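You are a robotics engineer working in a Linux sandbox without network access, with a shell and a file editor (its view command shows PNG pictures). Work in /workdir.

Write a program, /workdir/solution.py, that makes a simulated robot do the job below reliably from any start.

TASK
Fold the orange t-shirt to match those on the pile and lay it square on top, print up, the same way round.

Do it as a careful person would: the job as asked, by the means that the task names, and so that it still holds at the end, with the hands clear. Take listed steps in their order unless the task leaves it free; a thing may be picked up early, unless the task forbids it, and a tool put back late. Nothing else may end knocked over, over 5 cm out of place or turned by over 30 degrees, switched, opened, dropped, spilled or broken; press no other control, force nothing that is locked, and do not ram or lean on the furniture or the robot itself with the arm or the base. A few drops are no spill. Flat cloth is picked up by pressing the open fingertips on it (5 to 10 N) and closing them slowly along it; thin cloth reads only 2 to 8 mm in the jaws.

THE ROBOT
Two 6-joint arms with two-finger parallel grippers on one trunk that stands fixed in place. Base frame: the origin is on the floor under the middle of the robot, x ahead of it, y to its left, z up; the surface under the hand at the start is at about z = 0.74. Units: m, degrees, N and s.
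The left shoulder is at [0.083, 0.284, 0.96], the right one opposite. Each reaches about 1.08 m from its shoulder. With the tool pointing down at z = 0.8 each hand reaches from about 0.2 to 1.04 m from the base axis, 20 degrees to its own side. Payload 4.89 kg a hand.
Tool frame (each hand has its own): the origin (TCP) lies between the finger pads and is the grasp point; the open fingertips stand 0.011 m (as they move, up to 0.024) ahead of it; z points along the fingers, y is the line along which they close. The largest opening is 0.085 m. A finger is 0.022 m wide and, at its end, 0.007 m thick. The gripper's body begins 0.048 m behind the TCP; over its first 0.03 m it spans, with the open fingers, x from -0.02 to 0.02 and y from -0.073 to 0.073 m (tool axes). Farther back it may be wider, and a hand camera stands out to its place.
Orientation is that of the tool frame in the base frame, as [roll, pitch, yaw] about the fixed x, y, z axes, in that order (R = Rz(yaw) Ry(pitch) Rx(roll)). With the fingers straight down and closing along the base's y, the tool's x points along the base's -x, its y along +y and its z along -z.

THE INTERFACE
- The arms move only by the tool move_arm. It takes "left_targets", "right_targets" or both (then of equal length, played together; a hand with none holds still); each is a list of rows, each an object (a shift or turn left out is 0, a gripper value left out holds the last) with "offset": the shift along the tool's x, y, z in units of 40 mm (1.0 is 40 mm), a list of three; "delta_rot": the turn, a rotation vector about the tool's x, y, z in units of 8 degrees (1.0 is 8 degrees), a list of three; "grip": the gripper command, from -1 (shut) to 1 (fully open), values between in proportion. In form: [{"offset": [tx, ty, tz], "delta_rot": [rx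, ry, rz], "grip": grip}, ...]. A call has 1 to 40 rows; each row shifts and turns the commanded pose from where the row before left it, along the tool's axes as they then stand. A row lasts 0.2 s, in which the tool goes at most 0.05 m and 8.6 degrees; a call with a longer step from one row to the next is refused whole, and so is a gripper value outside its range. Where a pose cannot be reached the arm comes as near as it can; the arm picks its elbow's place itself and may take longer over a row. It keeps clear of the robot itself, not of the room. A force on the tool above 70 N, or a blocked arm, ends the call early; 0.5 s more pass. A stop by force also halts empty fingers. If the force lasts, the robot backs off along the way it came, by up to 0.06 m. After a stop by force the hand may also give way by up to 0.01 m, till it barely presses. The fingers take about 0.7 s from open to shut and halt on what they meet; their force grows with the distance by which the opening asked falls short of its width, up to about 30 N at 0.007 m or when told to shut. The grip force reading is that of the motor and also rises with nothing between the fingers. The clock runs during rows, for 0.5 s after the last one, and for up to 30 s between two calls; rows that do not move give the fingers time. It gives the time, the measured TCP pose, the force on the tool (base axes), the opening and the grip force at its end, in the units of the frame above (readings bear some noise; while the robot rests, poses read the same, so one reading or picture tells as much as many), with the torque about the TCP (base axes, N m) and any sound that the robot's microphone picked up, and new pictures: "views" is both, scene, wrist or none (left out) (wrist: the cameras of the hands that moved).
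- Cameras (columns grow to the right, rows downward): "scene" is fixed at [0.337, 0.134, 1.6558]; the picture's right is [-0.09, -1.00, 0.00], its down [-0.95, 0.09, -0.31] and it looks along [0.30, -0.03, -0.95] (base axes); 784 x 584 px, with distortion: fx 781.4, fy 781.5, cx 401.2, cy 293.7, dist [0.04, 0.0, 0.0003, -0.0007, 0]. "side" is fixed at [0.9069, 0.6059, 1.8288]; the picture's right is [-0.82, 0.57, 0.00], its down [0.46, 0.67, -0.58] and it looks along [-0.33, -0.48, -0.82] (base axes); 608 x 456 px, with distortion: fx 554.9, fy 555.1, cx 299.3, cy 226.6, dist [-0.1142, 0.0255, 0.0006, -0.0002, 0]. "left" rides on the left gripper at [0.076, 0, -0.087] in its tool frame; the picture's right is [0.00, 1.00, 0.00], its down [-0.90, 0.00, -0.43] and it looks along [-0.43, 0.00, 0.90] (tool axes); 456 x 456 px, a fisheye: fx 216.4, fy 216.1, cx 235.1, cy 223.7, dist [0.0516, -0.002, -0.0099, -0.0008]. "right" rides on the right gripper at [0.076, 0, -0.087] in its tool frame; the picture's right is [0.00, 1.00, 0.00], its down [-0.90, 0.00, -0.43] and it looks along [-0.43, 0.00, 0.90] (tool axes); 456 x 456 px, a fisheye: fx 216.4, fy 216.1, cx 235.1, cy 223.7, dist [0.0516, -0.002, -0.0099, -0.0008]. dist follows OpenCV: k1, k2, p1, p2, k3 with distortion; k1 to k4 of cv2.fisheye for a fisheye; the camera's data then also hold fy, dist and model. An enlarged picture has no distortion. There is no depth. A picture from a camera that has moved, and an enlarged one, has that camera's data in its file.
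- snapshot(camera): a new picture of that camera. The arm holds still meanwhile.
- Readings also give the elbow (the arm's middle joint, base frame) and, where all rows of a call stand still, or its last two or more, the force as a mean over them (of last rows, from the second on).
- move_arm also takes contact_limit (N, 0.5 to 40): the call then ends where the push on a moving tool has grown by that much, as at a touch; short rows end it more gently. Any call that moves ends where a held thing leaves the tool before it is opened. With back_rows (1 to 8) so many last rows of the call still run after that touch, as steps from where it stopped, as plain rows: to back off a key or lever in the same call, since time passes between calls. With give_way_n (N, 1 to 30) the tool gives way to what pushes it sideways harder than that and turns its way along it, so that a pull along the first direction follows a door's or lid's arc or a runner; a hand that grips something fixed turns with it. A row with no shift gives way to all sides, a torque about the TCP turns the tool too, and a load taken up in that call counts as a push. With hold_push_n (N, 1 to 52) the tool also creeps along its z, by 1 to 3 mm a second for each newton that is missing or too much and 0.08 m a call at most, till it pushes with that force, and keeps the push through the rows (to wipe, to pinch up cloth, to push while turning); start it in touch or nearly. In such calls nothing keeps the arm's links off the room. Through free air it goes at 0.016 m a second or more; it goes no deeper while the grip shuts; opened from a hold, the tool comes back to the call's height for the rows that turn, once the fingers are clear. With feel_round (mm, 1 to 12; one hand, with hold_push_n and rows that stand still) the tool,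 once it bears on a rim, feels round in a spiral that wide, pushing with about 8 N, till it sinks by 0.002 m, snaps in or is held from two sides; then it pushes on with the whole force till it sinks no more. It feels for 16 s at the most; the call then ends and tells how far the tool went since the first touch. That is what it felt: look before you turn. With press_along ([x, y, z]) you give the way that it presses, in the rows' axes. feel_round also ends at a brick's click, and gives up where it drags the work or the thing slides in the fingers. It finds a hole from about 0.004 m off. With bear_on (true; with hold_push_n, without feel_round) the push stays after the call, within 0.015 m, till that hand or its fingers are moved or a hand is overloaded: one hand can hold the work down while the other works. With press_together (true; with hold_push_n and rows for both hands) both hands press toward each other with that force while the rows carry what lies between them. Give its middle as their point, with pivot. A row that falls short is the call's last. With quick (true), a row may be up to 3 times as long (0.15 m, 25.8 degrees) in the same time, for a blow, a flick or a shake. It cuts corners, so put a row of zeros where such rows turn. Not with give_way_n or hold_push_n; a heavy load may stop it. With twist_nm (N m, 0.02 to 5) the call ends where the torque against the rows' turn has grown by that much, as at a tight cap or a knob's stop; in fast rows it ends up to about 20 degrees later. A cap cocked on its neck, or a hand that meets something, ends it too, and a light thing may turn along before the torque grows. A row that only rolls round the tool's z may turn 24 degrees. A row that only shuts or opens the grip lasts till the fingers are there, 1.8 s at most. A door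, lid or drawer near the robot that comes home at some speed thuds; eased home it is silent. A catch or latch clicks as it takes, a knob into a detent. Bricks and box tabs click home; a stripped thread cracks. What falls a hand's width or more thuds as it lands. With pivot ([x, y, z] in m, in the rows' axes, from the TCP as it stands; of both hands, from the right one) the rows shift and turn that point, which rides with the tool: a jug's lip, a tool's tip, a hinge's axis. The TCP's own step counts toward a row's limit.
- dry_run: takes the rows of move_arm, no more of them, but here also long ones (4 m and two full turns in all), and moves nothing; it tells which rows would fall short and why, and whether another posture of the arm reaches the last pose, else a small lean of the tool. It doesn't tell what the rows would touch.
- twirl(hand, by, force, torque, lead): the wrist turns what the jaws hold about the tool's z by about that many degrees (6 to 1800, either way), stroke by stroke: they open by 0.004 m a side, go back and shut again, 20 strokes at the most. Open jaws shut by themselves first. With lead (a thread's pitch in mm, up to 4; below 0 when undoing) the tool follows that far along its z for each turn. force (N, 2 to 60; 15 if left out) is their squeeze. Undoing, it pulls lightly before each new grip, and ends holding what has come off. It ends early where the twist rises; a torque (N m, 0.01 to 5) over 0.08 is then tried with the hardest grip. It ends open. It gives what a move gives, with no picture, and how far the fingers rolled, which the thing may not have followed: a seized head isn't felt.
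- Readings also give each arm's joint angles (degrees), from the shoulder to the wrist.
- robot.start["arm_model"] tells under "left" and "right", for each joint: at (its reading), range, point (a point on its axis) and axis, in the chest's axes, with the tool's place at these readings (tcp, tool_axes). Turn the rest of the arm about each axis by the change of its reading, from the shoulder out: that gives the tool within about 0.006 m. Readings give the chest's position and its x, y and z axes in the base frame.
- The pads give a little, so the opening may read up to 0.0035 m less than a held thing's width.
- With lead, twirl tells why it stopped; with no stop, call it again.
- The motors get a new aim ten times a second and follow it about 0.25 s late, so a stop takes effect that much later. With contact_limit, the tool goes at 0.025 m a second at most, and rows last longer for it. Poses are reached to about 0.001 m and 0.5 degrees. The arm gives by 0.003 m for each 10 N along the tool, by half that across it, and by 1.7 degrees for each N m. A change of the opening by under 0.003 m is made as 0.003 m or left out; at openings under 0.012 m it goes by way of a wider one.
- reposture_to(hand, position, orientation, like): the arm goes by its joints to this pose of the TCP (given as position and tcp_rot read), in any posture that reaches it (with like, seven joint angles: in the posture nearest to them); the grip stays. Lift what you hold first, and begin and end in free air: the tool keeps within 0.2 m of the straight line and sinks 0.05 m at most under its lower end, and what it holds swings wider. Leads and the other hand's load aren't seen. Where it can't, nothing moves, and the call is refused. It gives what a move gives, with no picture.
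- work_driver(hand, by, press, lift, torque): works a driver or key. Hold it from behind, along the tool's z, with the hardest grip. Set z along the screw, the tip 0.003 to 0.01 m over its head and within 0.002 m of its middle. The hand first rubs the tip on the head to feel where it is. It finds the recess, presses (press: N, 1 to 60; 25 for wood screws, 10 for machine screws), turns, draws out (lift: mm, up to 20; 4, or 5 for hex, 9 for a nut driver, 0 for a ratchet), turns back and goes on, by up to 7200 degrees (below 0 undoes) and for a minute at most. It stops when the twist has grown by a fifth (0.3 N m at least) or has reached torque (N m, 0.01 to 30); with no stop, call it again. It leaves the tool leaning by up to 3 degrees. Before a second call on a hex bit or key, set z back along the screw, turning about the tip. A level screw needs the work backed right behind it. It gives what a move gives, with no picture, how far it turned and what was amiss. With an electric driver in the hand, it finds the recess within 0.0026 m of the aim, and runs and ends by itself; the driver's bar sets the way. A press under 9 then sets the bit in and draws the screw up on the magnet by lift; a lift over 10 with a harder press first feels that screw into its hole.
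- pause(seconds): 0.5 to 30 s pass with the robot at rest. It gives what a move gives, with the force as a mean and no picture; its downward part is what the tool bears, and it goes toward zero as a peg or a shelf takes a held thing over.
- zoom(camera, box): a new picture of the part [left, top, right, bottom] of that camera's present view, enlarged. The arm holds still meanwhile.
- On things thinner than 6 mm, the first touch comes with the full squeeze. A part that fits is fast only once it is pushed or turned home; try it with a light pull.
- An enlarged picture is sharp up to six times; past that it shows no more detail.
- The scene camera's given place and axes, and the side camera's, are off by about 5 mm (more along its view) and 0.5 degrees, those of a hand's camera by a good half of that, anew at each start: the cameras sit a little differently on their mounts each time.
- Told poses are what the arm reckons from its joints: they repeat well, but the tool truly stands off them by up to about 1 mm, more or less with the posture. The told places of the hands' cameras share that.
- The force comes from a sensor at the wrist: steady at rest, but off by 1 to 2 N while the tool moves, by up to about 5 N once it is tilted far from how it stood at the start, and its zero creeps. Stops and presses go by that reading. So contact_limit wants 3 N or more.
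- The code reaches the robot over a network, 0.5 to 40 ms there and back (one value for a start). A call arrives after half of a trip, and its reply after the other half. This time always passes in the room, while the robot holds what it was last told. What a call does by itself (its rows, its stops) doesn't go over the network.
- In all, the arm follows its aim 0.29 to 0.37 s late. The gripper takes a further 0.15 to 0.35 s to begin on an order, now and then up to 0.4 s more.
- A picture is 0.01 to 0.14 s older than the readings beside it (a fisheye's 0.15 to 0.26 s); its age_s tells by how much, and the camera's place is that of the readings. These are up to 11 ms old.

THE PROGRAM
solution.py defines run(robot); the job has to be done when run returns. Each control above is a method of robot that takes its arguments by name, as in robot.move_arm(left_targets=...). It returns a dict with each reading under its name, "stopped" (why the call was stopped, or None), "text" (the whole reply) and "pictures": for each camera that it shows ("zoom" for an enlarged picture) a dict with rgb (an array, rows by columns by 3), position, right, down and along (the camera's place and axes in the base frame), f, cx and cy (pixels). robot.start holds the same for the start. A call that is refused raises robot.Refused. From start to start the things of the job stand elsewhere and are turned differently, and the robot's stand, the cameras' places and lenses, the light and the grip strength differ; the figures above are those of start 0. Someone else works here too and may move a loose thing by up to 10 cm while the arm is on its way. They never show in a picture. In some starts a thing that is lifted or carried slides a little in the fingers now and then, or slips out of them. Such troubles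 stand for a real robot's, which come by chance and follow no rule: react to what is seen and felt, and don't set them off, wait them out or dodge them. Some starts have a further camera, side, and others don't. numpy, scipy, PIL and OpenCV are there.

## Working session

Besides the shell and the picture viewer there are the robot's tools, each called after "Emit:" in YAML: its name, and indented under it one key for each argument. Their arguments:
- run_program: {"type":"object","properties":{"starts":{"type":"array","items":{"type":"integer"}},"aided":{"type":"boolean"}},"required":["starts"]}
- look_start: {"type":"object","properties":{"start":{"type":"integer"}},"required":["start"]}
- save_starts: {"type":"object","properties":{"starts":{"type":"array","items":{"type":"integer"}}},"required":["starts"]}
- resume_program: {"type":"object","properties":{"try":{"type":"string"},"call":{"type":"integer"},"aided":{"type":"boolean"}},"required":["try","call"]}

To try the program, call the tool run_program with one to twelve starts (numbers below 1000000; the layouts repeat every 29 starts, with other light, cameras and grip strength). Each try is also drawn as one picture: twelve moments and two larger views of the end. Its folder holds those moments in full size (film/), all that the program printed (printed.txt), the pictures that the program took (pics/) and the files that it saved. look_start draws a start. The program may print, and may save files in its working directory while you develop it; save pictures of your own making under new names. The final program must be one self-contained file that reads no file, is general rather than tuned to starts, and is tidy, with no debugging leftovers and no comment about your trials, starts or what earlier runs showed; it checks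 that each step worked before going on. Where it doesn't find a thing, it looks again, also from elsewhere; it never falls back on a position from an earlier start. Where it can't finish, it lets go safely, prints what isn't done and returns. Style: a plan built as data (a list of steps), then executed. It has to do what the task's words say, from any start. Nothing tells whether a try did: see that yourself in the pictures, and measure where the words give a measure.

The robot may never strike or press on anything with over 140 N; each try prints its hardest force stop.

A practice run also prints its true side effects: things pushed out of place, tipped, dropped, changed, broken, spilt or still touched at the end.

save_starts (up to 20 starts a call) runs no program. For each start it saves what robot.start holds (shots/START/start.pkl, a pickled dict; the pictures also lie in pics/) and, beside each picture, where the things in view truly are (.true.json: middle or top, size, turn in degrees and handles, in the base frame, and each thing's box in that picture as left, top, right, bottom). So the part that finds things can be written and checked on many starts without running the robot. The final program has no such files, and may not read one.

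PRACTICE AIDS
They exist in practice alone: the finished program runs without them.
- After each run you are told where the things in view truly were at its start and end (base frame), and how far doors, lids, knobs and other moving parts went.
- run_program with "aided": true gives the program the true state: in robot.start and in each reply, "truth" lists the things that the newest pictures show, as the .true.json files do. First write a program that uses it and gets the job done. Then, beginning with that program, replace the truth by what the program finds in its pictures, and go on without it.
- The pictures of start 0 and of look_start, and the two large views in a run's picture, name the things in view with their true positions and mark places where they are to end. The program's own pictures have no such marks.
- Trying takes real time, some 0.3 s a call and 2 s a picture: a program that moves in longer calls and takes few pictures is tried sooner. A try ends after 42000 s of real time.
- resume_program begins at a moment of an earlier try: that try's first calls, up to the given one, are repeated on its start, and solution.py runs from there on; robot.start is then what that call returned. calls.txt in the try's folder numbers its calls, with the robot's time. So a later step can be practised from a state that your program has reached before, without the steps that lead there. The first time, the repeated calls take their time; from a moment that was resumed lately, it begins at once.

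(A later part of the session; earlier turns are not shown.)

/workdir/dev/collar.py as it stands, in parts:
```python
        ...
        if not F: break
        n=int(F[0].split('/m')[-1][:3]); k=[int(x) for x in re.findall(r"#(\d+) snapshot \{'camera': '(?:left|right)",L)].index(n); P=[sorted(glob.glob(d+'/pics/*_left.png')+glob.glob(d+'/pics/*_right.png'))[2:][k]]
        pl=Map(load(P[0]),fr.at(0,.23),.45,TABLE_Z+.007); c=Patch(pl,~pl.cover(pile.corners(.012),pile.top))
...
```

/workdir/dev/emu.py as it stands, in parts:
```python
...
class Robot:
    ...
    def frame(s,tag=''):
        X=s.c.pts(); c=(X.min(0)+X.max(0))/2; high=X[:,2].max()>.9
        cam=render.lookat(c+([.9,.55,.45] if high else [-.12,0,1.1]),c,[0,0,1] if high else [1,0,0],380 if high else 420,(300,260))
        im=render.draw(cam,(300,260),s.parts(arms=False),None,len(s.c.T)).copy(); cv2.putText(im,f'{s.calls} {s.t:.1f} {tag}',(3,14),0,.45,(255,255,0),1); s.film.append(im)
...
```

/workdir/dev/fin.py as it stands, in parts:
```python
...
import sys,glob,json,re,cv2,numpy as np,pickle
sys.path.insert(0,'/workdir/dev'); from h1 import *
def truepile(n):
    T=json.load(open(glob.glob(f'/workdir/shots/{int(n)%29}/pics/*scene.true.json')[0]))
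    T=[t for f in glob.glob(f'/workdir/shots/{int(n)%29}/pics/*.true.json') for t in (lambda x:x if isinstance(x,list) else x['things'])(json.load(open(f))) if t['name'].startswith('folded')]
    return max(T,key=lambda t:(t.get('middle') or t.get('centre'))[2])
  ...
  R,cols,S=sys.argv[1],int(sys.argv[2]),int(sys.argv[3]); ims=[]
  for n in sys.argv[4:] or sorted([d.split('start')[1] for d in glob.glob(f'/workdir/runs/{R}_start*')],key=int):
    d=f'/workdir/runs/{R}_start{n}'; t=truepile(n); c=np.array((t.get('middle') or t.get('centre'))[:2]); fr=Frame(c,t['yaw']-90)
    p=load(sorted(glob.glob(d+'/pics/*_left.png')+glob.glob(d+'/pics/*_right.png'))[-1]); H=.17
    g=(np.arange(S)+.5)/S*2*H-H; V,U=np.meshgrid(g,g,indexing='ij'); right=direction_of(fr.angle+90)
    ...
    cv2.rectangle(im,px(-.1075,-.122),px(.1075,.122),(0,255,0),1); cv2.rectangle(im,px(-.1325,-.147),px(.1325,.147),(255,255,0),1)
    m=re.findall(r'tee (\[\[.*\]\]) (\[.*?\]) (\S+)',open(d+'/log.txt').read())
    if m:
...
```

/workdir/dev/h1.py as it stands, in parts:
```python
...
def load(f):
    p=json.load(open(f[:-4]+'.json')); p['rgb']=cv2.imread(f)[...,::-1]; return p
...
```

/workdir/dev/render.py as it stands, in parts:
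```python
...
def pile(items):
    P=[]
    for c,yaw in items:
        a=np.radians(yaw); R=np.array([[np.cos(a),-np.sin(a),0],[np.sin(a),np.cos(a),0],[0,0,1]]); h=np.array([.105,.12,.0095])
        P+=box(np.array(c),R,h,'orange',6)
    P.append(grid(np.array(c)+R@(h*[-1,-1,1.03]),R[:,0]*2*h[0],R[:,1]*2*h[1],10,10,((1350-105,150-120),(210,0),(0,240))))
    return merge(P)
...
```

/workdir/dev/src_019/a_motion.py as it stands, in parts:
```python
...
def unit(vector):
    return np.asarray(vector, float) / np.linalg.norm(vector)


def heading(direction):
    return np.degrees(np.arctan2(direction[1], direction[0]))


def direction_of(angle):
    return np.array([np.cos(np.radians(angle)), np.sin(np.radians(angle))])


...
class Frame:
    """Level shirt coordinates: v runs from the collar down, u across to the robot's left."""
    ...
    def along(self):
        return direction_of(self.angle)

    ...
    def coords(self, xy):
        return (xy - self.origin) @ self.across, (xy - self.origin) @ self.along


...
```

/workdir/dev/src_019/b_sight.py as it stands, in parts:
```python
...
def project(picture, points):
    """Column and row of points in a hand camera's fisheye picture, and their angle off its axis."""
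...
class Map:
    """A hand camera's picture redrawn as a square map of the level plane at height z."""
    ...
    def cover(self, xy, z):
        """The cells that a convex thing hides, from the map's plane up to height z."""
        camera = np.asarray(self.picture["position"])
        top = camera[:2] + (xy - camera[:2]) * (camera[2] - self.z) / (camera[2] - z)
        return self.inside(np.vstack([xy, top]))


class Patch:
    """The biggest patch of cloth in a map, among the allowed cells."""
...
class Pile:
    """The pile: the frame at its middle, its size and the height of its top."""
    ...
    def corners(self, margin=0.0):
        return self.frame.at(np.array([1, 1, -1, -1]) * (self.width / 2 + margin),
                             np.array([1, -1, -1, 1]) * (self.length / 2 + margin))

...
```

Emit:
run_program:
  starts: [100,101,102,103,104,105,106,107,108,109,110,111]

```text
start 100: the program ran to its end; ended at 175 s after 97 calls; force stops 0; side effects: none; picture: runs/019_start100/film.png
truly, at the start (base frame, m): orange t-shirt middle [0.755, -0.04, 0.766], its own corners (two of the hem, then the upper outer ends) [[0.815, -0.032, 0.746], [0.777, -0.07, 0.742], [0.754, -0.005, 0.741], [0.72, -0.182, 0.747]], the middle of its top edge [0.707, -0.067, 0.742], 20% lying open; folded orange t-shirt middle [0.657, 0.411, 0.792], turned 86.0 degrees; folded orange t-shirt middle [0.653, 0.408, 0.771], turned 87.0 degrees; folded orange t-shirt middle [0.659, 0.416, 0.75], turned 85.0 degrees
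truly, at the end (base frame, m): orange t-shirt middle [0.657, 0.408, 0.815], its own corners (two of the hem, then the upper outer ends) [[0.56, 0.363, 0.807], [0.563, 0.46, 0.807], [0.623, 0.453, 0.813], [0.613, 0.377, 0.811]], the middle of its top edge [0.529, 0.415, 0.789], 28% lying open; folded orange t-shirt middle [0.658, 0.411, 0.792], turned 86.0 degrees; folded orange t-shirt middle [0.653, 0.408, 0.771], turned 87.0 degrees
The shirt reaches at most 1.0 cm over the pile's edges, its print lies 0.1 cm off the middle, and nothing sticks out by more than 0.3 cm.
The shirt is folded and lies on the pile.

start 101: the program ran to its end; ended at 212 s after 107 calls; force stops 0; side effects: none; picture: runs/019_start101/film.png
truly, at the start (base frame, m): orange t-shirt middle [0.765, -0.073, 0.766], its own corners (two of the hem, then the upper outer ends) [[0.722, -0.114, 0.746], [0.73, -0.061, 0.742], [0.787, -0.1, 0.741], [0.711, 0.063, 0.747]], the middle of its top edge [0.789, -0.022, 0.742], 20% lying open; folded orange t-shirt middle [0.775, -0.397, 0.792], turned -74.0 degrees; folded orange t-shirt middle [0.78, -0.387, 0.771], turned -72.0 degrees; folded orange t-shirt middle [0.777, -0.392, 0.75], turned -75.0 degrees
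truly, at the end (base frame, m): orange t-shirt middle [0.773, -0.397, 0.815], its own corners (two of the hem, then the upper outer ends) [[0.852, -0.289, 0.809], [0.885, -0.441, 0.817], [0.805, -0.442, 0.814], [0.766, -0.327, 0.811]], the middle of its top edge [0.896, -0.364, 0.796], 29% lying open
The shirt reaches at most 1.7 cm over the pile's edges, its print lies 0.4 cm off the middle, and nothing sticks out by more than 0.4 cm.
The shirt is folded and lies on the pile.

start 102: the program ran to its end; ended at 202 s after 106 calls; force stops 0; side effects: none; picture: runs/019_start102/film.png
truly, at the start (base frame, m): orange t-shirt middle [0.747, 0.092, 0.766], its own corners (two of the hem, then the upper outer ends) [[0.689, 0.077, 0.746], [0.721, 0.12, 0.742], [0.752, 0.058, 0.741], [0.765, 0.237, 0.747]], the middle of its top edge [0.792, 0.125, 0.742], 20% lying open; folded orange t-shirt middle [0.739, -0.34, 0.792], turned -104.0 degrees; folded orange t-shirt middle [0.744, -0.344, 0.771], turned -103.0 degrees; folded orange t-shirt middle [0.737, -0.346, 0.75], turned -106.0 degrees
truly, at the end (base frame, m): orange t-shirt middle [0.715, -0.34, 0.816], its own corners (two of the hem, then the upper outer ends) [[0.836, -0.304, 0.81], [0.816, -0.427, 0.806], [0.706, -0.413, 0.815], [0.735, -0.36, 0.814]], the middle of its top edge [0.826, -0.382, 0.805], 27% lying open
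The shirt reaches at most 1.9 cm over the pile's edges, its print lies 1.6 cm off the middle, and nothing sticks out by more than 0.5 cm.
The shirt is folded and lies on the pile.

start 103: the program ran to its end; ended at 197 s after 105 calls; force stops 0; side effects: none; picture: runs/019_start103/film.png
truly, at the start (base frame, m): orange t-shirt middle [0.531, 0.047, 0.766], its own corners (two of the hem, then the upper outer ends) [[0.479, 0.017, 0.746], [0.499, 0.067, 0.742], [0.545, 0.015, 0.741], [0.51, 0.191, 0.747]], the middle of its top edge [0.566, 0.09, 0.742], 21% lying open; folded orange t-shirt middle [0.602, -0.209, 0.792], turned -100.0 degrees; folded orange t-shirt middle [0.607, -0.212, 0.771], turned -99.0 degrees; folded orange t-shirt middle [0.601, -0.218, 0.75], turned -102.0 degrees
truly, at the end (base frame, m): orange t-shirt middle [0.598, -0.201, 0.814], its own corners (two of the hem, then the upper outer ends) [[0.699, -0.182, 0.821], [0.671, -0.301, 0.813], [0.608, -0.218, 0.814], [0.627, -0.139, 0.819]], the middle of its top edge [0.725, -0.209, 0.798], 29% lying open
The shirt reaches at most 1.3 cm over the pile's edges, its print lies 1.9 cm off the middle, and nothing sticks out by more than 0.4 cm.
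The shirt is folded and lies on the pile.

start 104: the program ran to its end; ended at 193 s after 106 calls; force stops 0; side effects: none; picture: runs/019_start104/film.png
truly, at the start (base frame, m): orange t-shirt middle [0.568, -0.011, 0.766], its own corners (two of the hem, then the upper outer ends) [[0.509, -0.018, 0.746], [0.547, 0.02, 0.742], [0.569, -0.046, 0.741], [0.607, 0.13, 0.747]], the middle of its top edge [0.617, 0.015, 0.742], 20% lying open; folded orange t-shirt middle [0.511, -0.285, 0.792], turned -77.0 degrees; folded orange t-shirt middle [0.517, -0.274, 0.771], turned -76.0 degrees; folded orange t-shirt middle [0.513, -0.281, 0.75], turned -79.0 degrees
truly, at the end (base frame, m): orange t-shirt middle [0.497, -0.281, 0.814], its own corners (two of the hem, then the upper outer ends) [[0.595, -0.21, 0.807], [0.614, -0.311, 0.807], [0.532, -0.336, 0.811], [0.526, -0.274, 0.81]], the middle of its top edge [0.618, -0.242, 0.804], 30% lying open; folded orange t-shirt middle [0.511, -0.285, 0.792], turned -77.0 degrees
The shirt reaches at most 1.3 cm over the pile's edges, its print lies 1.5 cm off the middle, and nothing sticks out by more than 0.5 cm.
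The shirt is folded and lies on the pile.

start 105: the program ran to its end; ended at 199 s after 107 calls; force stops 0; side effects: none; picture: runs/019_start105/film.png
truly, at the start (base frame, m): orange t-shirt middle [0.652, -0.032, 0.766], its own corners (two of the hem, then the upper outer ends) [[0.61, -0.075, 0.746], [0.616, -0.021, 0.742], [0.674, -0.058, 0.741], [0.591, 0.102, 0.747]], the middle of its top edge [0.673, 0.02, 0.742], 20% lying open; folded orange t-shirt middle [0.657, -0.391, 0.792], turned -111.0 degrees; folded orange t-shirt middle [0.662, -0.39, 0.771], turned -110.0 degrees; folded orange t-shirt middle [0.655, -0.391, 0.75], turned -113.0 degrees
truly, at the end (base frame, m): orange t-shirt middle [0.658, -0.381, 0.815], its own corners (two of the hem, then the upper outer ends) [[0.776, -0.326, 0.805], [0.703, -0.495, 0.804], [0.657, -0.432, 0.813], [0.697, -0.329, 0.818]], the middle of its top edge [0.782, -0.416, 0.797], 30% lying open; folded orange t-shirt middle [0.657, -0.391, 0.792], turned -111.0 degrees
The shirt reaches at most 2.0 cm over the pile's edges, its print lies 1.4 cm off the middle, and nothing sticks out by more than 0.6 cm.
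The shirt is folded and lies on the pile.

start 106: the program ran to its end; ended at 203 s after 107 calls; force stops 0; side effects: none; picture: runs/019_start106/film.png
truly, at the start (base frame, m): orange t-shirt middle [0.724, -0.078, 0.766], its own corners (two of the hem, then the upper outer ends) [[0.784, -0.075, 0.746], [0.743, -0.11, 0.742], [0.727, -0.043, 0.741], [0.675, -0.215, 0.747]], the middle of its top edge [0.673, -0.1, 0.742], 21% lying open; folded orange t-shirt middle [0.684, 0.288, 0.792], turned 83.0 degrees; folded orange t-shirt middle [0.679, 0.288, 0.771], turned 85.0 degrees; folded orange t-shirt middle [0.685, 0.295, 0.75], turned 82.0 degrees
truly, at the end (base frame, m): orange t-shirt middle [0.692, 0.285, 0.815], its own corners (two of the hem, then the upper outer ends) [[0.587, 0.23, 0.807], [0.608, 0.325, 0.807], [0.661, 0.33, 0.817], [0.667, 0.23, 0.812]], the middle of its top edge [0.565, 0.31, 0.804], 30% lying open
The shirt reaches at most 1.3 cm over the pile's edges, its print lies 0.5 cm off the middle, and nothing sticks out by more than 0.3 cm.
The shirt is folded and lies on the pile.

start 107: the program ran to its end; ended at 194 s after 106 calls; force stops 0; side effects: none; picture: runs/019_start107/film.png
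truly, at the start (base frame, m): orange t-shirt middle [0.532, 0.077, 0.766], its own corners (two of the hem, then the upper outer ends) [[0.48, 0.049, 0.746], [0.502, 0.098, 0.742], [0.546, 0.045, 0.741], [0.517, 0.223, 0.747]], the middle of its top edge [0.569, 0.12, 0.742], 21% lying open; folded orange t-shirt middle [0.626, -0.259, 0.792], turned -69.0 degrees; folded orange t-shirt middle [0.629, -0.253, 0.771], turned -68.0 degrees; folded orange t-shirt middle [0.627, -0.258, 0.75], turned -70.0 degrees
truly, at the end (base frame, m): orange t-shirt middle [0.62, -0.255, 0.814], its own corners (two of the hem, then the upper outer ends) [[0.683, -0.143, 0.81], [0.739, -0.279, 0.807], [0.683, -0.312, 0.813], [0.644, -0.239, 0.807]], the middle of its top edge [0.738, -0.2, 0.794], 30% lying open
The shirt reaches at most 2.0 cm over the pile's edges, its print lies 0.5 cm off the middle, and nothing sticks out by more than 0.5 cm.
The shirt is folded and lies on the pile.

start 108: the program ran to its end; ended at 178 s after 97 calls; force stops 0; side effects: none; picture: runs/019_start108/film.png
truly, at the start (base frame, m): orange t-shirt middle [0.779, -0.1, 0.766], its own corners (two of the hem, then the upper outer ends) [[0.831, -0.07, 0.746], [0.811, -0.12, 0.742], [0.765, -0.069, 0.741], [0.8, -0.245, 0.747]], the middle of its top edge [0.745, -0.144, 0.742], 21% lying open; folded orange t-shirt middle [0.7, 0.32, 0.792], turned 105.0 degrees; folded orange t-shirt middle [0.695, 0.309, 0.771], turned 106.0 degrees; folded orange t-shirt middle [0.698, 0.316, 0.75], turned 103.0 degrees
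truly, at the end (base frame, m): orange t-shirt middle [0.718, 0.329, 0.814], its own corners (two of the hem, then the upper outer ends) [[0.611, 0.235, 0.808], [0.605, 0.34, 0.812], [0.711, 0.327, 0.819], [0.706, 0.294, 0.807]], the middle of its top edge [0.595, 0.318, 0.808], 28% lying open
The shirt reaches at most 1.1 cm over the pile's edges, its print lies 1.5 cm off the middle, and nothing sticks out by more than 0.3 cm.
The shirt is folded and lies on the pile.

start 109: the program ran to its end; ended at 212 s after 121 calls; force stops 0; side effects: none; picture: runs/019_start109/film.png
truly, at the start (base frame, m): orange t-shirt middle [0.744, -0.046, 0.766], its own corners (two of the hem, then the upper outer ends) [[0.8, -0.025, 0.746], [0.771, -0.071, 0.742], [0.735, -0.012, 0.741], [0.739, -0.192, 0.747]], the middle of its top edge [0.702, -0.082, 0.742], 21% lying open; folded orange t-shirt middle [0.72, 0.418, 0.792], turned 113.0 degrees; folded orange t-shirt middle [0.717, 0.412, 0.771], turned 114.0 degrees; folded orange t-shirt middle [0.719, 0.419, 0.75], turned 111.0 degrees
truly, at the end (base frame, m): orange t-shirt middle [0.732, 0.408, 0.815], its own corners (two of the hem, then the upper outer ends) [[0.689, 0.299, 0.805], [0.62, 0.402, 0.807], [0.689, 0.408, 0.814], [0.737, 0.348, 0.812]], the middle of its top edge [0.618, 0.337, 0.8], 29% lying open
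The shirt reaches at most 1.2 cm over the pile's edges, its print lies 0.3 cm off the middle, and nothing sticks out by more than 0.4 cm.
The shirt reaches at most 1.2 cm over the pile's edges, its print lies 0.2 cm off the middle, and nothing sticks out by more than 0.5 cm.
The shirt is folded and lies on the pile.

start 110: the program ran to its end; ended at 171 s after 96 calls; force stops 0; side effects: none; picture: runs/019_start110/film.png
truly, at the start (base frame, m): orange t-shirt middle [0.719, 0.055, 0.766], its own corners (two of the hem, then the upper outer ends) [[0.778, 0.056, 0.746], [0.736, 0.022, 0.742], [0.722, 0.09, 0.741], [0.666, -0.081, 0.747]], the middle of its top edge [0.667, 0.034, 0.742], 21% lying open; folded orange t-shirt middle [0.737, 0.377, 0.792], turned 78.0 degrees; folded orange t-shirt middle [0.732, 0.381, 0.771], turned 79.0 degrees; folded orange t-shirt middle [0.738, 0.385, 0.75], turned 77.0 degrees
truly, at the end (base frame, m): orange t-shirt middle [0.741, 0.373, 0.814], its own corners (two of the hem, then the upper outer ends) [[0.642, 0.328, 0.807], [0.654, 0.448, 0.813], [0.715, 0.415, 0.816], [0.69, 0.331, 0.811]], the middle of its top edge [0.613, 0.401, 0.794], 29% lying open
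The shirt reaches at most 0.8 cm over the pile's edges, its print lies 0.1 cm off the middle, and nothing sticks out by more than 0.2 cm.
The shirt is folded and lies on the pile.

start 111: the program ran to its end; ended at 197 s after 106 calls; force stops 0; side effects: none; picture: runs/019_start111/film.png
truly, at the start (base frame, m): orange t-shirt middle [0.631, 0.002, 0.766], its own corners (two of the hem, then the upper outer ends) [[0.571, 0.003, 0.746], [0.614, 0.035, 0.742], [0.627, -0.033, 0.741], [0.688, 0.136, 0.747]], the middle of its top edge [0.683, 0.021, 0.742], 21% lying open; folded orange t-shirt middle [0.591, -0.357, 0.792], turned -76.0 degrees; folded orange t-shirt middle [0.596, -0.346, 0.771], turned -75.0 degrees; folded orange t-shirt middle [0.593, -0.353, 0.75], turned -78.0 degrees
truly, at the end (base frame, m): orange t-shirt middle [0.583, -0.354, 0.815], its own corners (two of the hem, then the upper outer ends) [[0.693, -0.266, 0.808], [0.702, -0.382, 0.809], [0.593, -0.422, 0.811], [0.598, -0.298, 0.811]], the middle of its top edge [0.697, -0.325, 0.804], 28% lying open; folded orange t-shirt middle [0.591, -0.357, 0.792], turned -76.0 degrees; folded orange t-shirt middle [0.596, -0.346, 0.771], turned -75.0 degrees
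The shirt reaches at most 0.8 cm over the pile's edges, its print lies 0.9 cm off the middle, and nothing sticks out by more than 0.4 cm.
The shirt is folded and lies on the pile.
```

```bash
cd /workdir; cp solution.py dev/solution_019.py; sed -i "s|open(d+'/log.txt').read())|open(d+'/log.txt').read() if glob.glob(d+'/log.txt') else '')|" dev/fin.py; python3 dev/fin.py 019 4 400; ls runs/019_start100 runs/019_start100/film
```

```text
runs/019_start100:
calls.txt
film
film.png
pics
printed.txt
solution.py

runs/019_start100/film:
00_0s.png
01_12s.png
02_25s.png
03_45s.png
04_60s.png
05_73s.png
06_88s.png
07_102s.png
08_116s.png
09_139s.png
10_159s.png
11_175s.png
```

View /workdir/view/a.jpg

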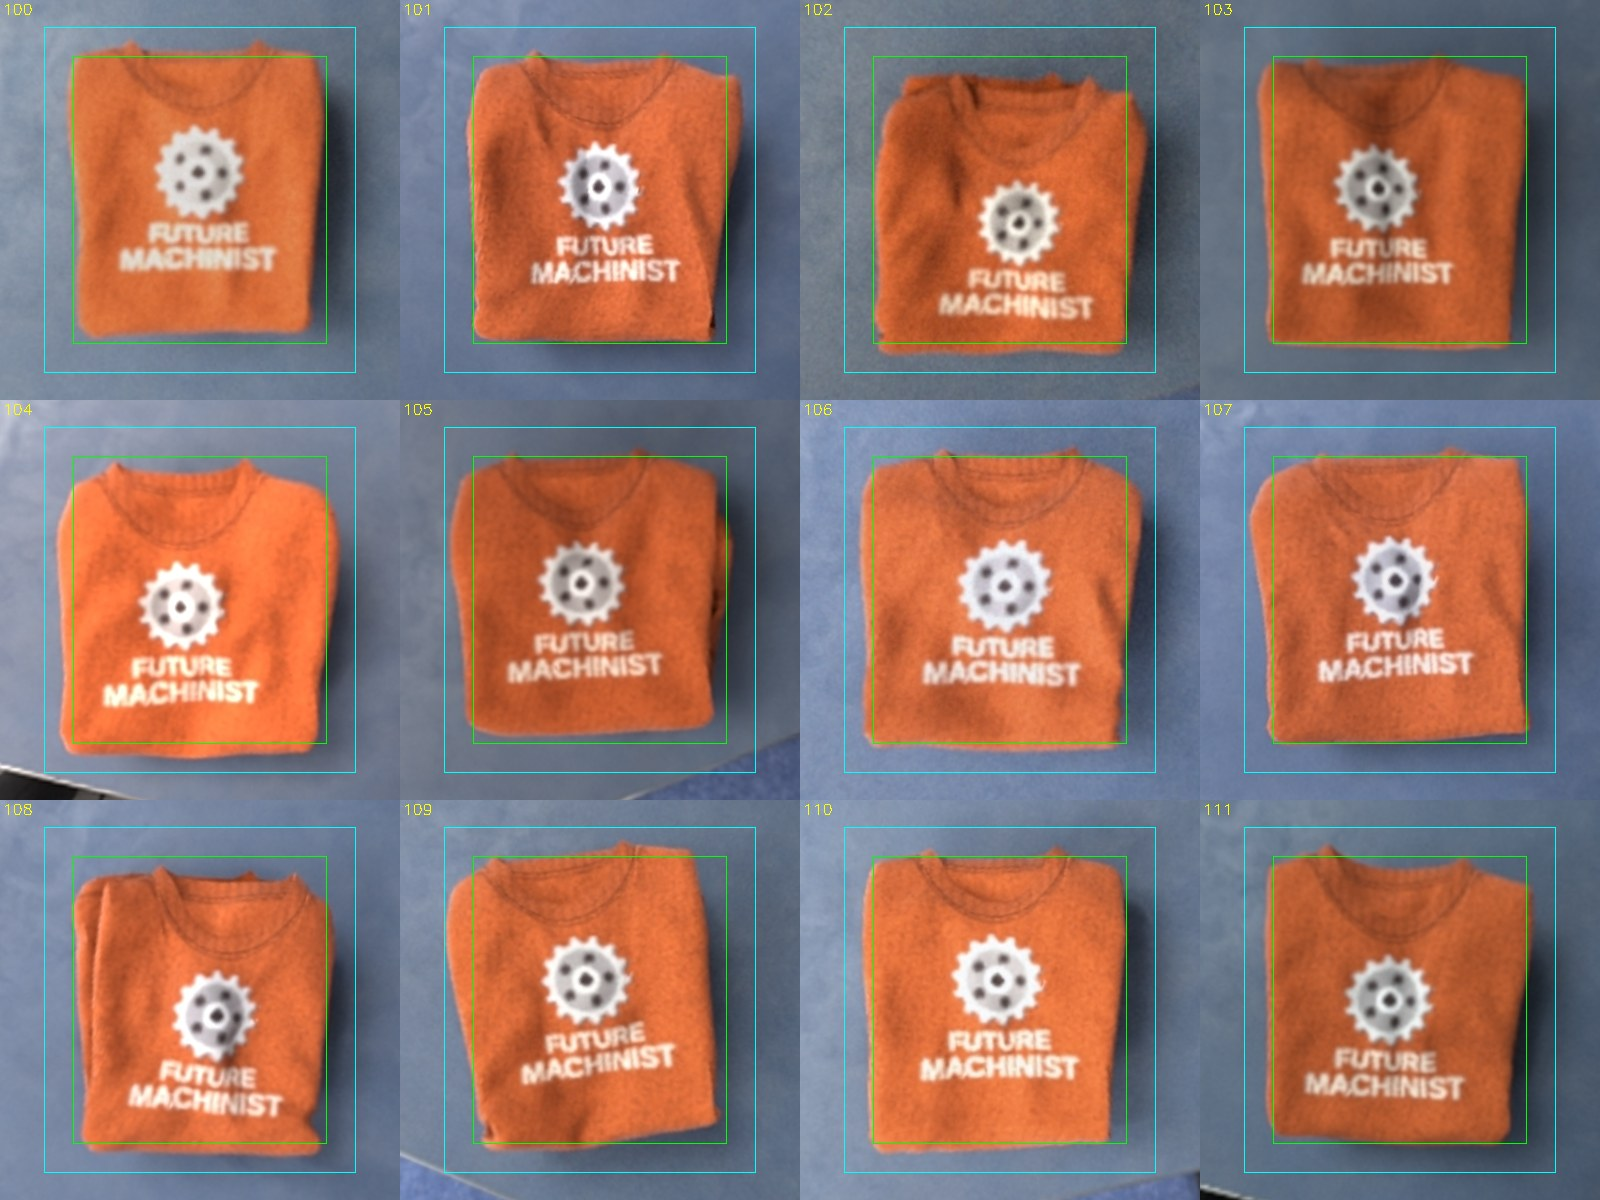

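```bash
cd /workdir; python3 -c "
import cv2
print(cv2.imread('runs/019_start102/film.png').shape, cv2.imread('runs/019_start102/film/00_0s.png').shape)"; cat dev/side.py; ls runs/019_start102/pics; cat runs/019_start102/calls.txt | cut -c1-130 | tail -30
```

```text
(1000, 1280, 3) (400, 640, 3)
"""side.py size half ROUND_startN:n,n,.. : pictures cropped round the pile (or TCP with AT=tcp)"""
import sys,cv2,numpy as np,json,re,glob
S,H=int(sys.argv[1]),float(sys.argv[2]); rows=[]
for a in sys.argv[3:]:
  d,fs=a.split(':'); D=f'/workdir/runs/{d}'; L=open(D+'/log.txt').read(); m=re.search(r'\]\] pile (\[.*?\])',L); P=np.array(eval(m[1])+[.88]); row=[]
  if fs.startswith('-'): fs=[f.split('/')[-1][:-4] for f in sorted(glob.glob(D+'/pics/*_side.png'))[int(fs):]]
  else: fs=[f if '_' in f else f'{int(f):03d}_side' for f in fs.split(',')]
  for f in fs:
    im=cv2.imread(f'{D}/pics/{f}.png'); c=json.load(open(f'{D}/pics/{f}.json')); r=P-c['position']; z=r@c['along']; x,y=c['cx']+c['f']*(r@c['right'])/z,c['cy']+c['f']*(r@c['down'])/z; h=int(H*c['f']/z)
    o=cv2.resize(cv2.getRectSubPix(im,(2*h,2*h),(float(x),float(y))),(S,S),interpolation=cv2.INTER_CUBIC); cv2.putText(o,d.split('start')[1]+' '+f,(2,13),0,.45,(0,255,255),1); row.append(o)
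  rows.append(row)
n=max(map(len,rows)); cv2.imwrite('/workdir/view/a.jpg',np.vstack([np.hstack(r+[r[0]*0]*(n-len(r))) for r in rows]),[1,85])
000_left.json
000_left.png
000_right.json
000_right.png
000_scene.json
000_scene.png
000_side.json
000_side.png
002_left.json
002_left.png
003_right.json
003_right.png
005_right.json
005_right.png
008_right.json
008_right.png
010_left.json
010_left.png
021_right.json
021_right.png
034_left.json
034_left.png
048_left.json
048_left.png
050_left.json
050_left.png
067_left.json
067_left.png
084_left.json
084_left.png
086_left.json
086_left.png
096_right.json
096_right.png
098_right.json
098_right.png
101_left.json
101_left.png
129_right.json
129_right.png
131_right.json
131_right.png
77 147.6 s snapshot
78 150.9 s move_arm
79 150.9 s snapshot
80 154.0 s move_arm
81 156.8 s move_arm
82 158.7 s move_arm
83 162.1 s move_arm
84 165.6 s move_arm
85 167.6 s move_arm
86 169.3 s move_arm
87 171.1 s move_arm
88 172.9 s move_arm
89 176.2 s move_arm
90 178.6 s move_arm
91 181.4 s move_arm
92 182.5 s move_arm
93 183.3 s move_arm
94 186.1 s move_arm
95 186.9 s move_arm
96 187.8 s move_arm
97 190.5 s move_arm
98 191.4 s move_arm
99 192.2 s move_arm
100 194.9 s move_arm
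101 196.0 s move_arm
102 198.4 s move_arm
103 198.4 s snapshot
104 199.8 s move_arm
105 199.8 s snapshot
106 202.3 s move_arm
```

View /workdir/runs/019_start102/film.png

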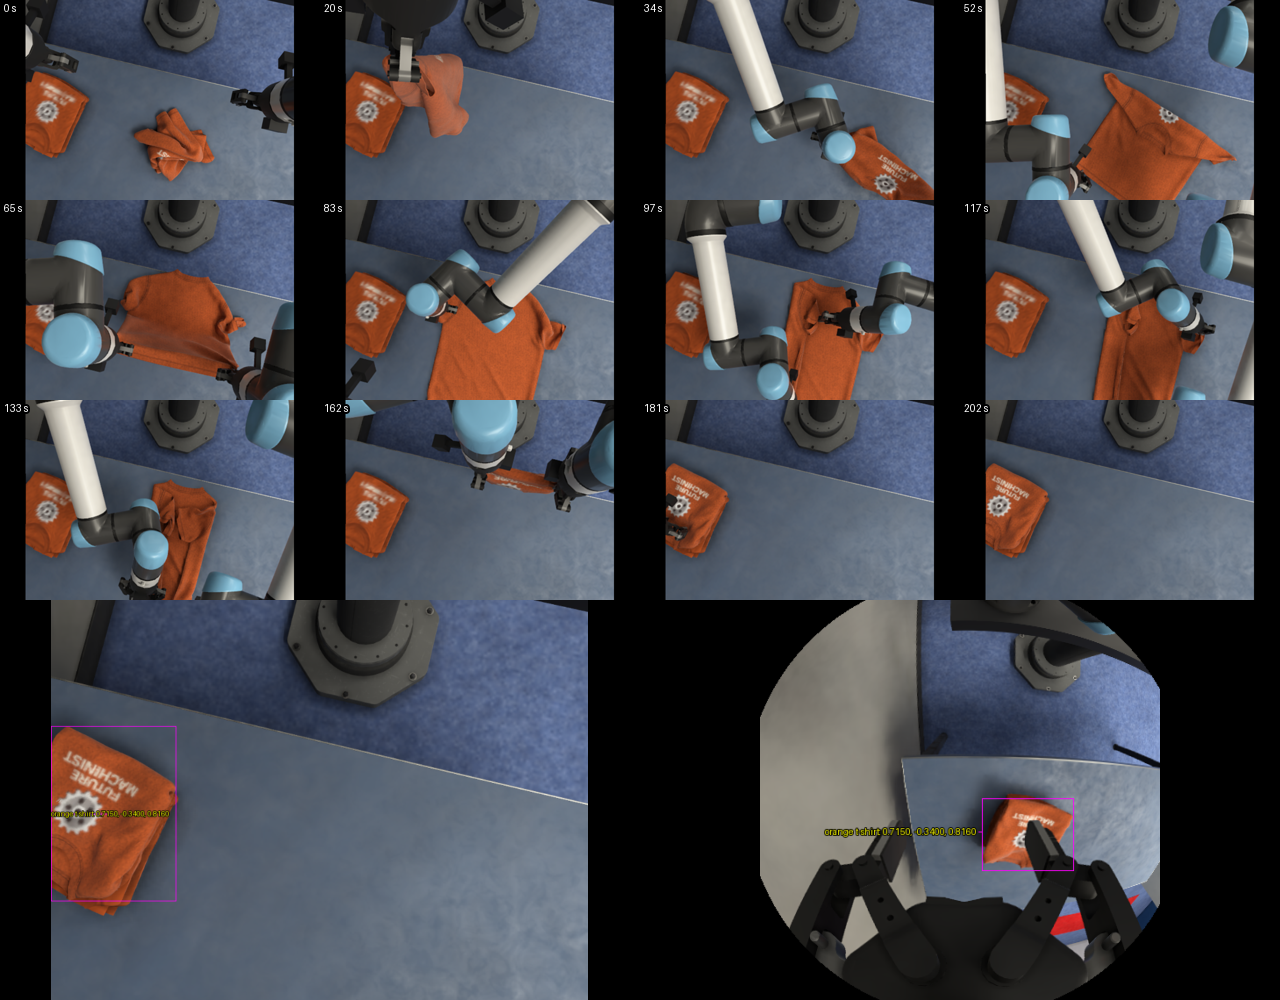

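```bash
cd /workdir; cat > dev/obl.py <<'E'
"""obl.py ROUND cols size [starts]: the last but one wrist picture, undistorted round the pile"""
import sys; sys.path.insert(0,'/workdir/dev')
from fin import *
R,cols,S=sys.argv[1],int(sys.argv[2]),int(sys.argv[3]); ims=[]
for n in sys.argv[4:] or sorted([d.split('start')[1] for d in glob.glob(f'/workdir/runs/{R}_start*')],key=int):
    d=f'/workdir/runs/{R}_start{n}'; t=truepile(n); c=np.array((t.get('middle') or t.get('centre'))[:2]); fr=Frame(c,t['yaw']-90)
    p=load(sorted(glob.glob(d+'/pics/*_left.png')+glob.glob(d+'/pics/*_right.png'))[-2]); H=.17
    g=(np.arange(S)+.5)/S*2*H-H; V,U=np.meshgrid(g,g,indexing='ij'); right=direction_of(fr.angle+90)
    xy=c+U[...,None]*right+V[...,None]*fr.along; col,row,_=project(p,np.dstack([xy,np.full((S,S),.812)]))
    im=cv2.remap(np.ascontiguousarray(p['rgb'][...,::-1]),col.astype('f4'),row.astype('f4'),cv2.INTER_CUBIC)
    cv2.putText(im,f'{n}',(2,14),0,.5,(0,255,255),1); ims.append(im)
ims+=[ims[0]*0]*(-len(ims)%cols); cv2.imwrite('/workdir/view/a.jpg',np.vstack([np.hstack(ims[i:i+cols]) for i in range(0,len(ims),cols)]),[1,88])
E
python3 dev/obl.py 019 4 340; python3 - <<'E'
import re,glob,numpy as np,sys
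sys.path.insert(0,'/workdir/dev')
from fin import *
for R in ('017','018'):
  for d in sorted(glob.glob(f'/workdir/runs/{R}_start*')):
    L=open(d+'/log.txt').read(); n=d.split('start')[1]
    if '== check_stack' not in L: continue
    part=L.split('== check_stack')[1].split('== ')[0]; m=re.findall(r'rect (\[\[.*\]\])',part); tee=re.findall(r'tee (\[\[.*\]\]) (\[.*?\]) (\S+)',part)
    tp=re.findall(r'truepile (\[.*?\]) (\S+)',L.split('== check_stack')[0]); c=np.array(eval(tp[-1][0])[:2]); fr=Frame(c,float(tp[-1][1])-90)
    if not m: print(n,'no rect'); continue
    C=np.array(eval(m[-1]))[:,:2]; u,v=fr.coords(C); e=[C[1]-C[0],C[2]-C[1]]; e.sort(key=lambda x:abs(unit(x)@fr.along))
    nu,nv=fr.coords(np.array(eval(tee[-1][1]))[:2])
    print(R,'%3s'%n,'size %.3f %.3f'%tuple(np.linalg.norm(x) for x in e),'skew %4.0f'%((heading(e[1])-fr.angle+90)%180-90),'centre %4.0f %4.0f'%(1e3*u.mean(),1e3*v.mean()),'neck %4.0f %4.0f'%(1e3*nu,1e3*nv),'top',tee[-1][2])
print(truepile(3))
E
```

```text
29 no rect
31 no rect
36 no rect
43 no rect
47 no rect
49 no rect
50 no rect
51 no rect
52 no rect
53 no rect
54 no rect
57 no rect
018   2 size 0.195 0.237 skew    4 centre    9    2 neck   21 -123 top 0.841
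018  59 size 0.174 0.223 skew   -2 centre   -1   10 neck   -8 -106 top 0.847
018   6 size 0.186 0.225 skew    2 centre    3    2 neck    3 -120 top 0.839
018  61 size 0.187 0.224 skew   -0 centre   14  -10 neck    3 -121 top 0.842
018  63 size 0.211 0.213 skew    8 centre   -0   13 neck   16 -103 top 0.839
018  66 size 0.186 0.232 skew   -1 centre   -2   -6 neck   -1 -128 top 0.841
018  68 size 0.200 0.215 skew   -1 centre    1    3 neck   17 -108 top 0.846
018  69 size 0.176 0.232 skew   -4 centre   -4   -4 neck   -3 -119 top 0.844
018  71 size 0.198 0.223 skew    2 centre   -9   19 neck   -8  -96 top 0.841
018  77 size 0.192 0.197 skew    2 centre  -10   20 neck    5 -104 top 0.843
018  79 size 0.212 0.222 skew    4 centre    2   15 neck    6 -107 top 0.839
{'name': 'folded orange t-shirt', 'centre': [0.652, -0.329, 0.792], 'size': [0.215, 0.244, 0.021], 'yaw': -102.0, 'tilt': 0, 'foot_top_z': [0.781, 0.802], 'box': [43, 217, 173, 321]}
```

View /workdir/view/a.jpg

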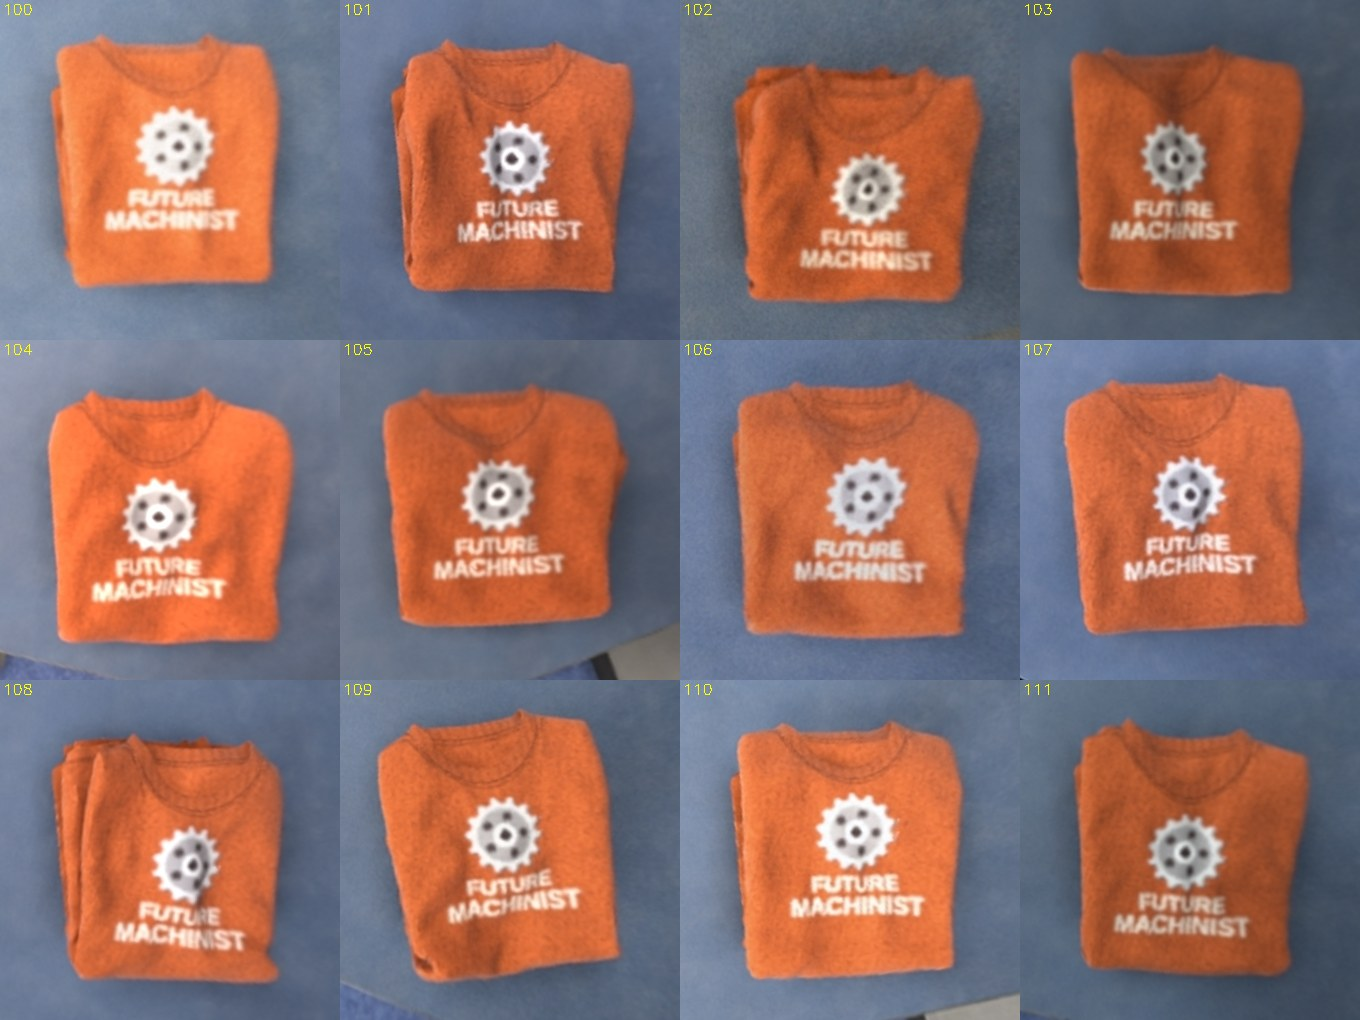

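```bash
cd /workdir; python3 - <<'E'
import re,glob,numpy as np,sys
sys.path.insert(0,'/workdir/dev')
from fin import *
ims=[];S=340;H=.17
for d in sorted(glob.glob(f'/workdir/runs/018_start*')):
    L=open(d+'/log.txt').read(); n=d.split('start')[1]
    if '== check_stack' not in L: continue
    part=L.split('== check_stack')[1].split('== ')[0]; m=re.findall(r'rect (\[\[.*\]\])',part)
    tp=re.findall(r'truepile (\[.*?\]) (\S+)',L.split('== check_stack')[0]); c=np.array(eval(tp[-1][0])[:2]); fr=Frame(c,float(tp[-1][1])-90)
    k=[int(x) for x in re.findall(r"#(\d+) snapshot \{'camera': '(?:left|right)",L)].index(int(re.findall(r"#(\d+) snapshot",part)[-1])); p=load(sorted(glob.glob(d+'/pics/*_left.png')+glob.glob(d+'/pics/*_right.png'))[2:][k])
    g=(np.arange(S)+.5)/S*2*H-H; V,U=np.meshgrid(g,g,indexing='ij'); right=direction_of(fr.angle+90)
    xy=c+U[...,None]*right+V[...,None]*fr.along; col,row,_=project(p,np.dstack([xy,np.full((S,S),.812)]))
    im=cv2.remap(np.ascontiguousarray(p['rgb'][...,::-1]),col.astype('f4'),row.astype('f4'),cv2.INTER_CUBIC); px=lambda u,v:(int((u+H)/2/H*S),int((v+H)/2/H*S))
    C=np.array(eval(m[-1])); 
    if n in('2','59'): print(C)
    for q in C: w=q[:2]-c; cv2.circle(im,px(w@right,w@fr.along),3,(255,255,0),-1)
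    cv2.rectangle(im,px(-.1075,-.122),px(.1075,.122),(0,255,0),1); cv2.putText(im,n,(2,14),0,.5,(0,255,255),1); ims.append(im)
ims+=[ims[0]*0]*(-len(ims)%4); cv2.imwrite('/workdir/view/a.jpg',np.vstack([np.hstack(ims[i:i+4]) for i in range(0,len(ims),4)]),[1,88])
T=json.load(open(glob.glob('/workdir/shots/3/pics/*scene.true.json')[0])); print(T)
E
```

```text
[[ 0.925 -0.38   0.809]
 [ 0.923 -0.185  0.807]
 [ 0.687 -0.205  0.821]
 [ 0.693 -0.394  0.824]]
[[0.566 0.412 0.813]
 [0.638 0.254 0.81 ]
 [0.838 0.353 0.824]
 [0.766 0.504 0.823]]
{'time_s': 0.0, 'things': [{'name': 'orange t-shirt', 'centre': [0.732, 0.102, 0.766], 'corners': [[0.837, 0.161, 0.743], [0.687, 0.245, 0.748], [0.618, 0.042, 0.745], [0.768, -0.027, 0.77]], 'top_z': 0.82, 'own_corners': [[0.684, 0.068, 0.746], [0.699, 0.119, 0.742], [0.749, 0.072, 0.741], [0.699, 0.244, 0.747]], 'lies_open': 0.2, 'neck': [0.763, 0.148, 0.742], 'box': [265, 374, 530, 592]}, {'name': 'folded orange t-shirt', 'centre': [0.652, -0.329, 0.792], 'size': [0.215, 0.244, 0.021], 'yaw': -102.0, 'tilt': 0, 'foot_top_z': [0.781, 0.802], 'box': [-1, 194, 146, 450]}, {'name': 'folded orange t-shirt', 'centre': [0.656, -0.333, 0.771], 'size': [0.215, 0.244, 0.021], 'yaw': -100.0, 'tilt': 0, 'foot_top_z': [0.759, 0.783], 'box': [41, 263, 155, 454]}, {'name': 'folded orange t-shirt', 'centre': [0.65, -0.337, 0.75], 'size': [0.215, 0.244, 0.021], 'yaw': -103.0, 'tilt': 0, 'foot_top_z': [0.738, 0.762], 'box': [83, 225, 160, 399]}]}
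```

View /workdir/view/a.jpg

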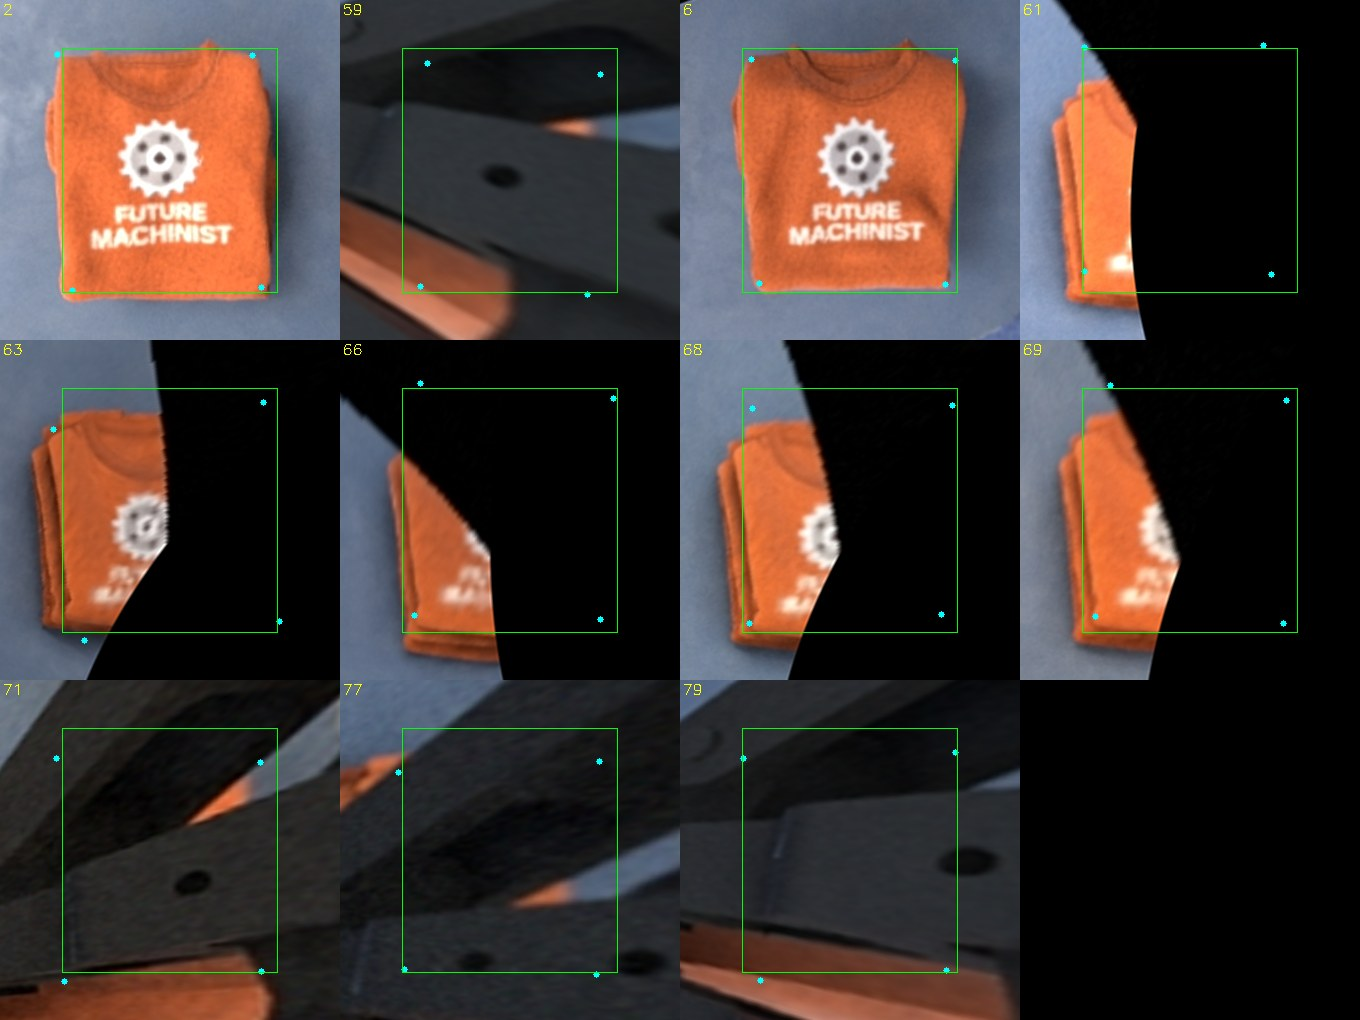

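```bash
cd /workdir; cat > dev/pre.py <<'E'
"""pre.py ROUND cols size index[,index] starts: wrist pictures (counted from the end, leaving out pile views) as maps, collar up"""
import sys; sys.path.insert(0,'/workdir/dev')
from fin import *
R,cols,S=sys.argv[1],int(sys.argv[2]),int(sys.argv[3]); ims=[]
for n in sys.argv[5:] or sorted([d.split('start')[1] for d in glob.glob(f'/workdir/runs/{R}_start*')],key=int):
    d=f'/workdir/runs/{R}_start{n}'; t=truepile(n); c=np.array(t['centre'][:2]); free='right' if c[1]>0 else 'left'; pile=Pile(Frame(c,t['yaw']-90),.215,.244,.8)
    F=sorted(glob.glob(d+f'/pics/*_{free}.png'))
    for k in eval(sys.argv[4]+','):
        p=load(F[k]); pl=Map(p,np.array([.7,0]),.45,.75); cl=Patch(pl,~pl.cover(pile.corners(.012),.8)); H=.17 if k==-1 else .3
        fr=Frame(cl.middle,0 if pile.frame.along[0]<0 else 180)
        g=(np.arange(S)+.5)/S*2*H-H; V,U=np.meshgrid(g,g,indexing='ij'); right=direction_of(fr.angle+90)
        xy=fr.origin+U[...,None]*right+V[...,None]*fr.along; col,row,_=project(p,np.dstack([xy,np.full((S,S),.752)]))
        im=cv2.remap(np.ascontiguousarray(p['rgb'][...,::-1]),col.astype('f4'),row.astype('f4'),cv2.INTER_CUBIC)
        cv2.putText(im,f'{n} {k}',(2,14),0,.5,(0,255,255),1); ims.append(im)
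ims+=[ims[0]*0]*(-len(ims)%cols); cv2.imwrite('/workdir/view/a.jpg',np.vstack([np.hstack(ims[i:i+cols]) for i in range(0,len(ims),cols)]),[1,88])
E
python3 dev/pre.py 019 6 290 -2,-1
```

```text
(no output)
```

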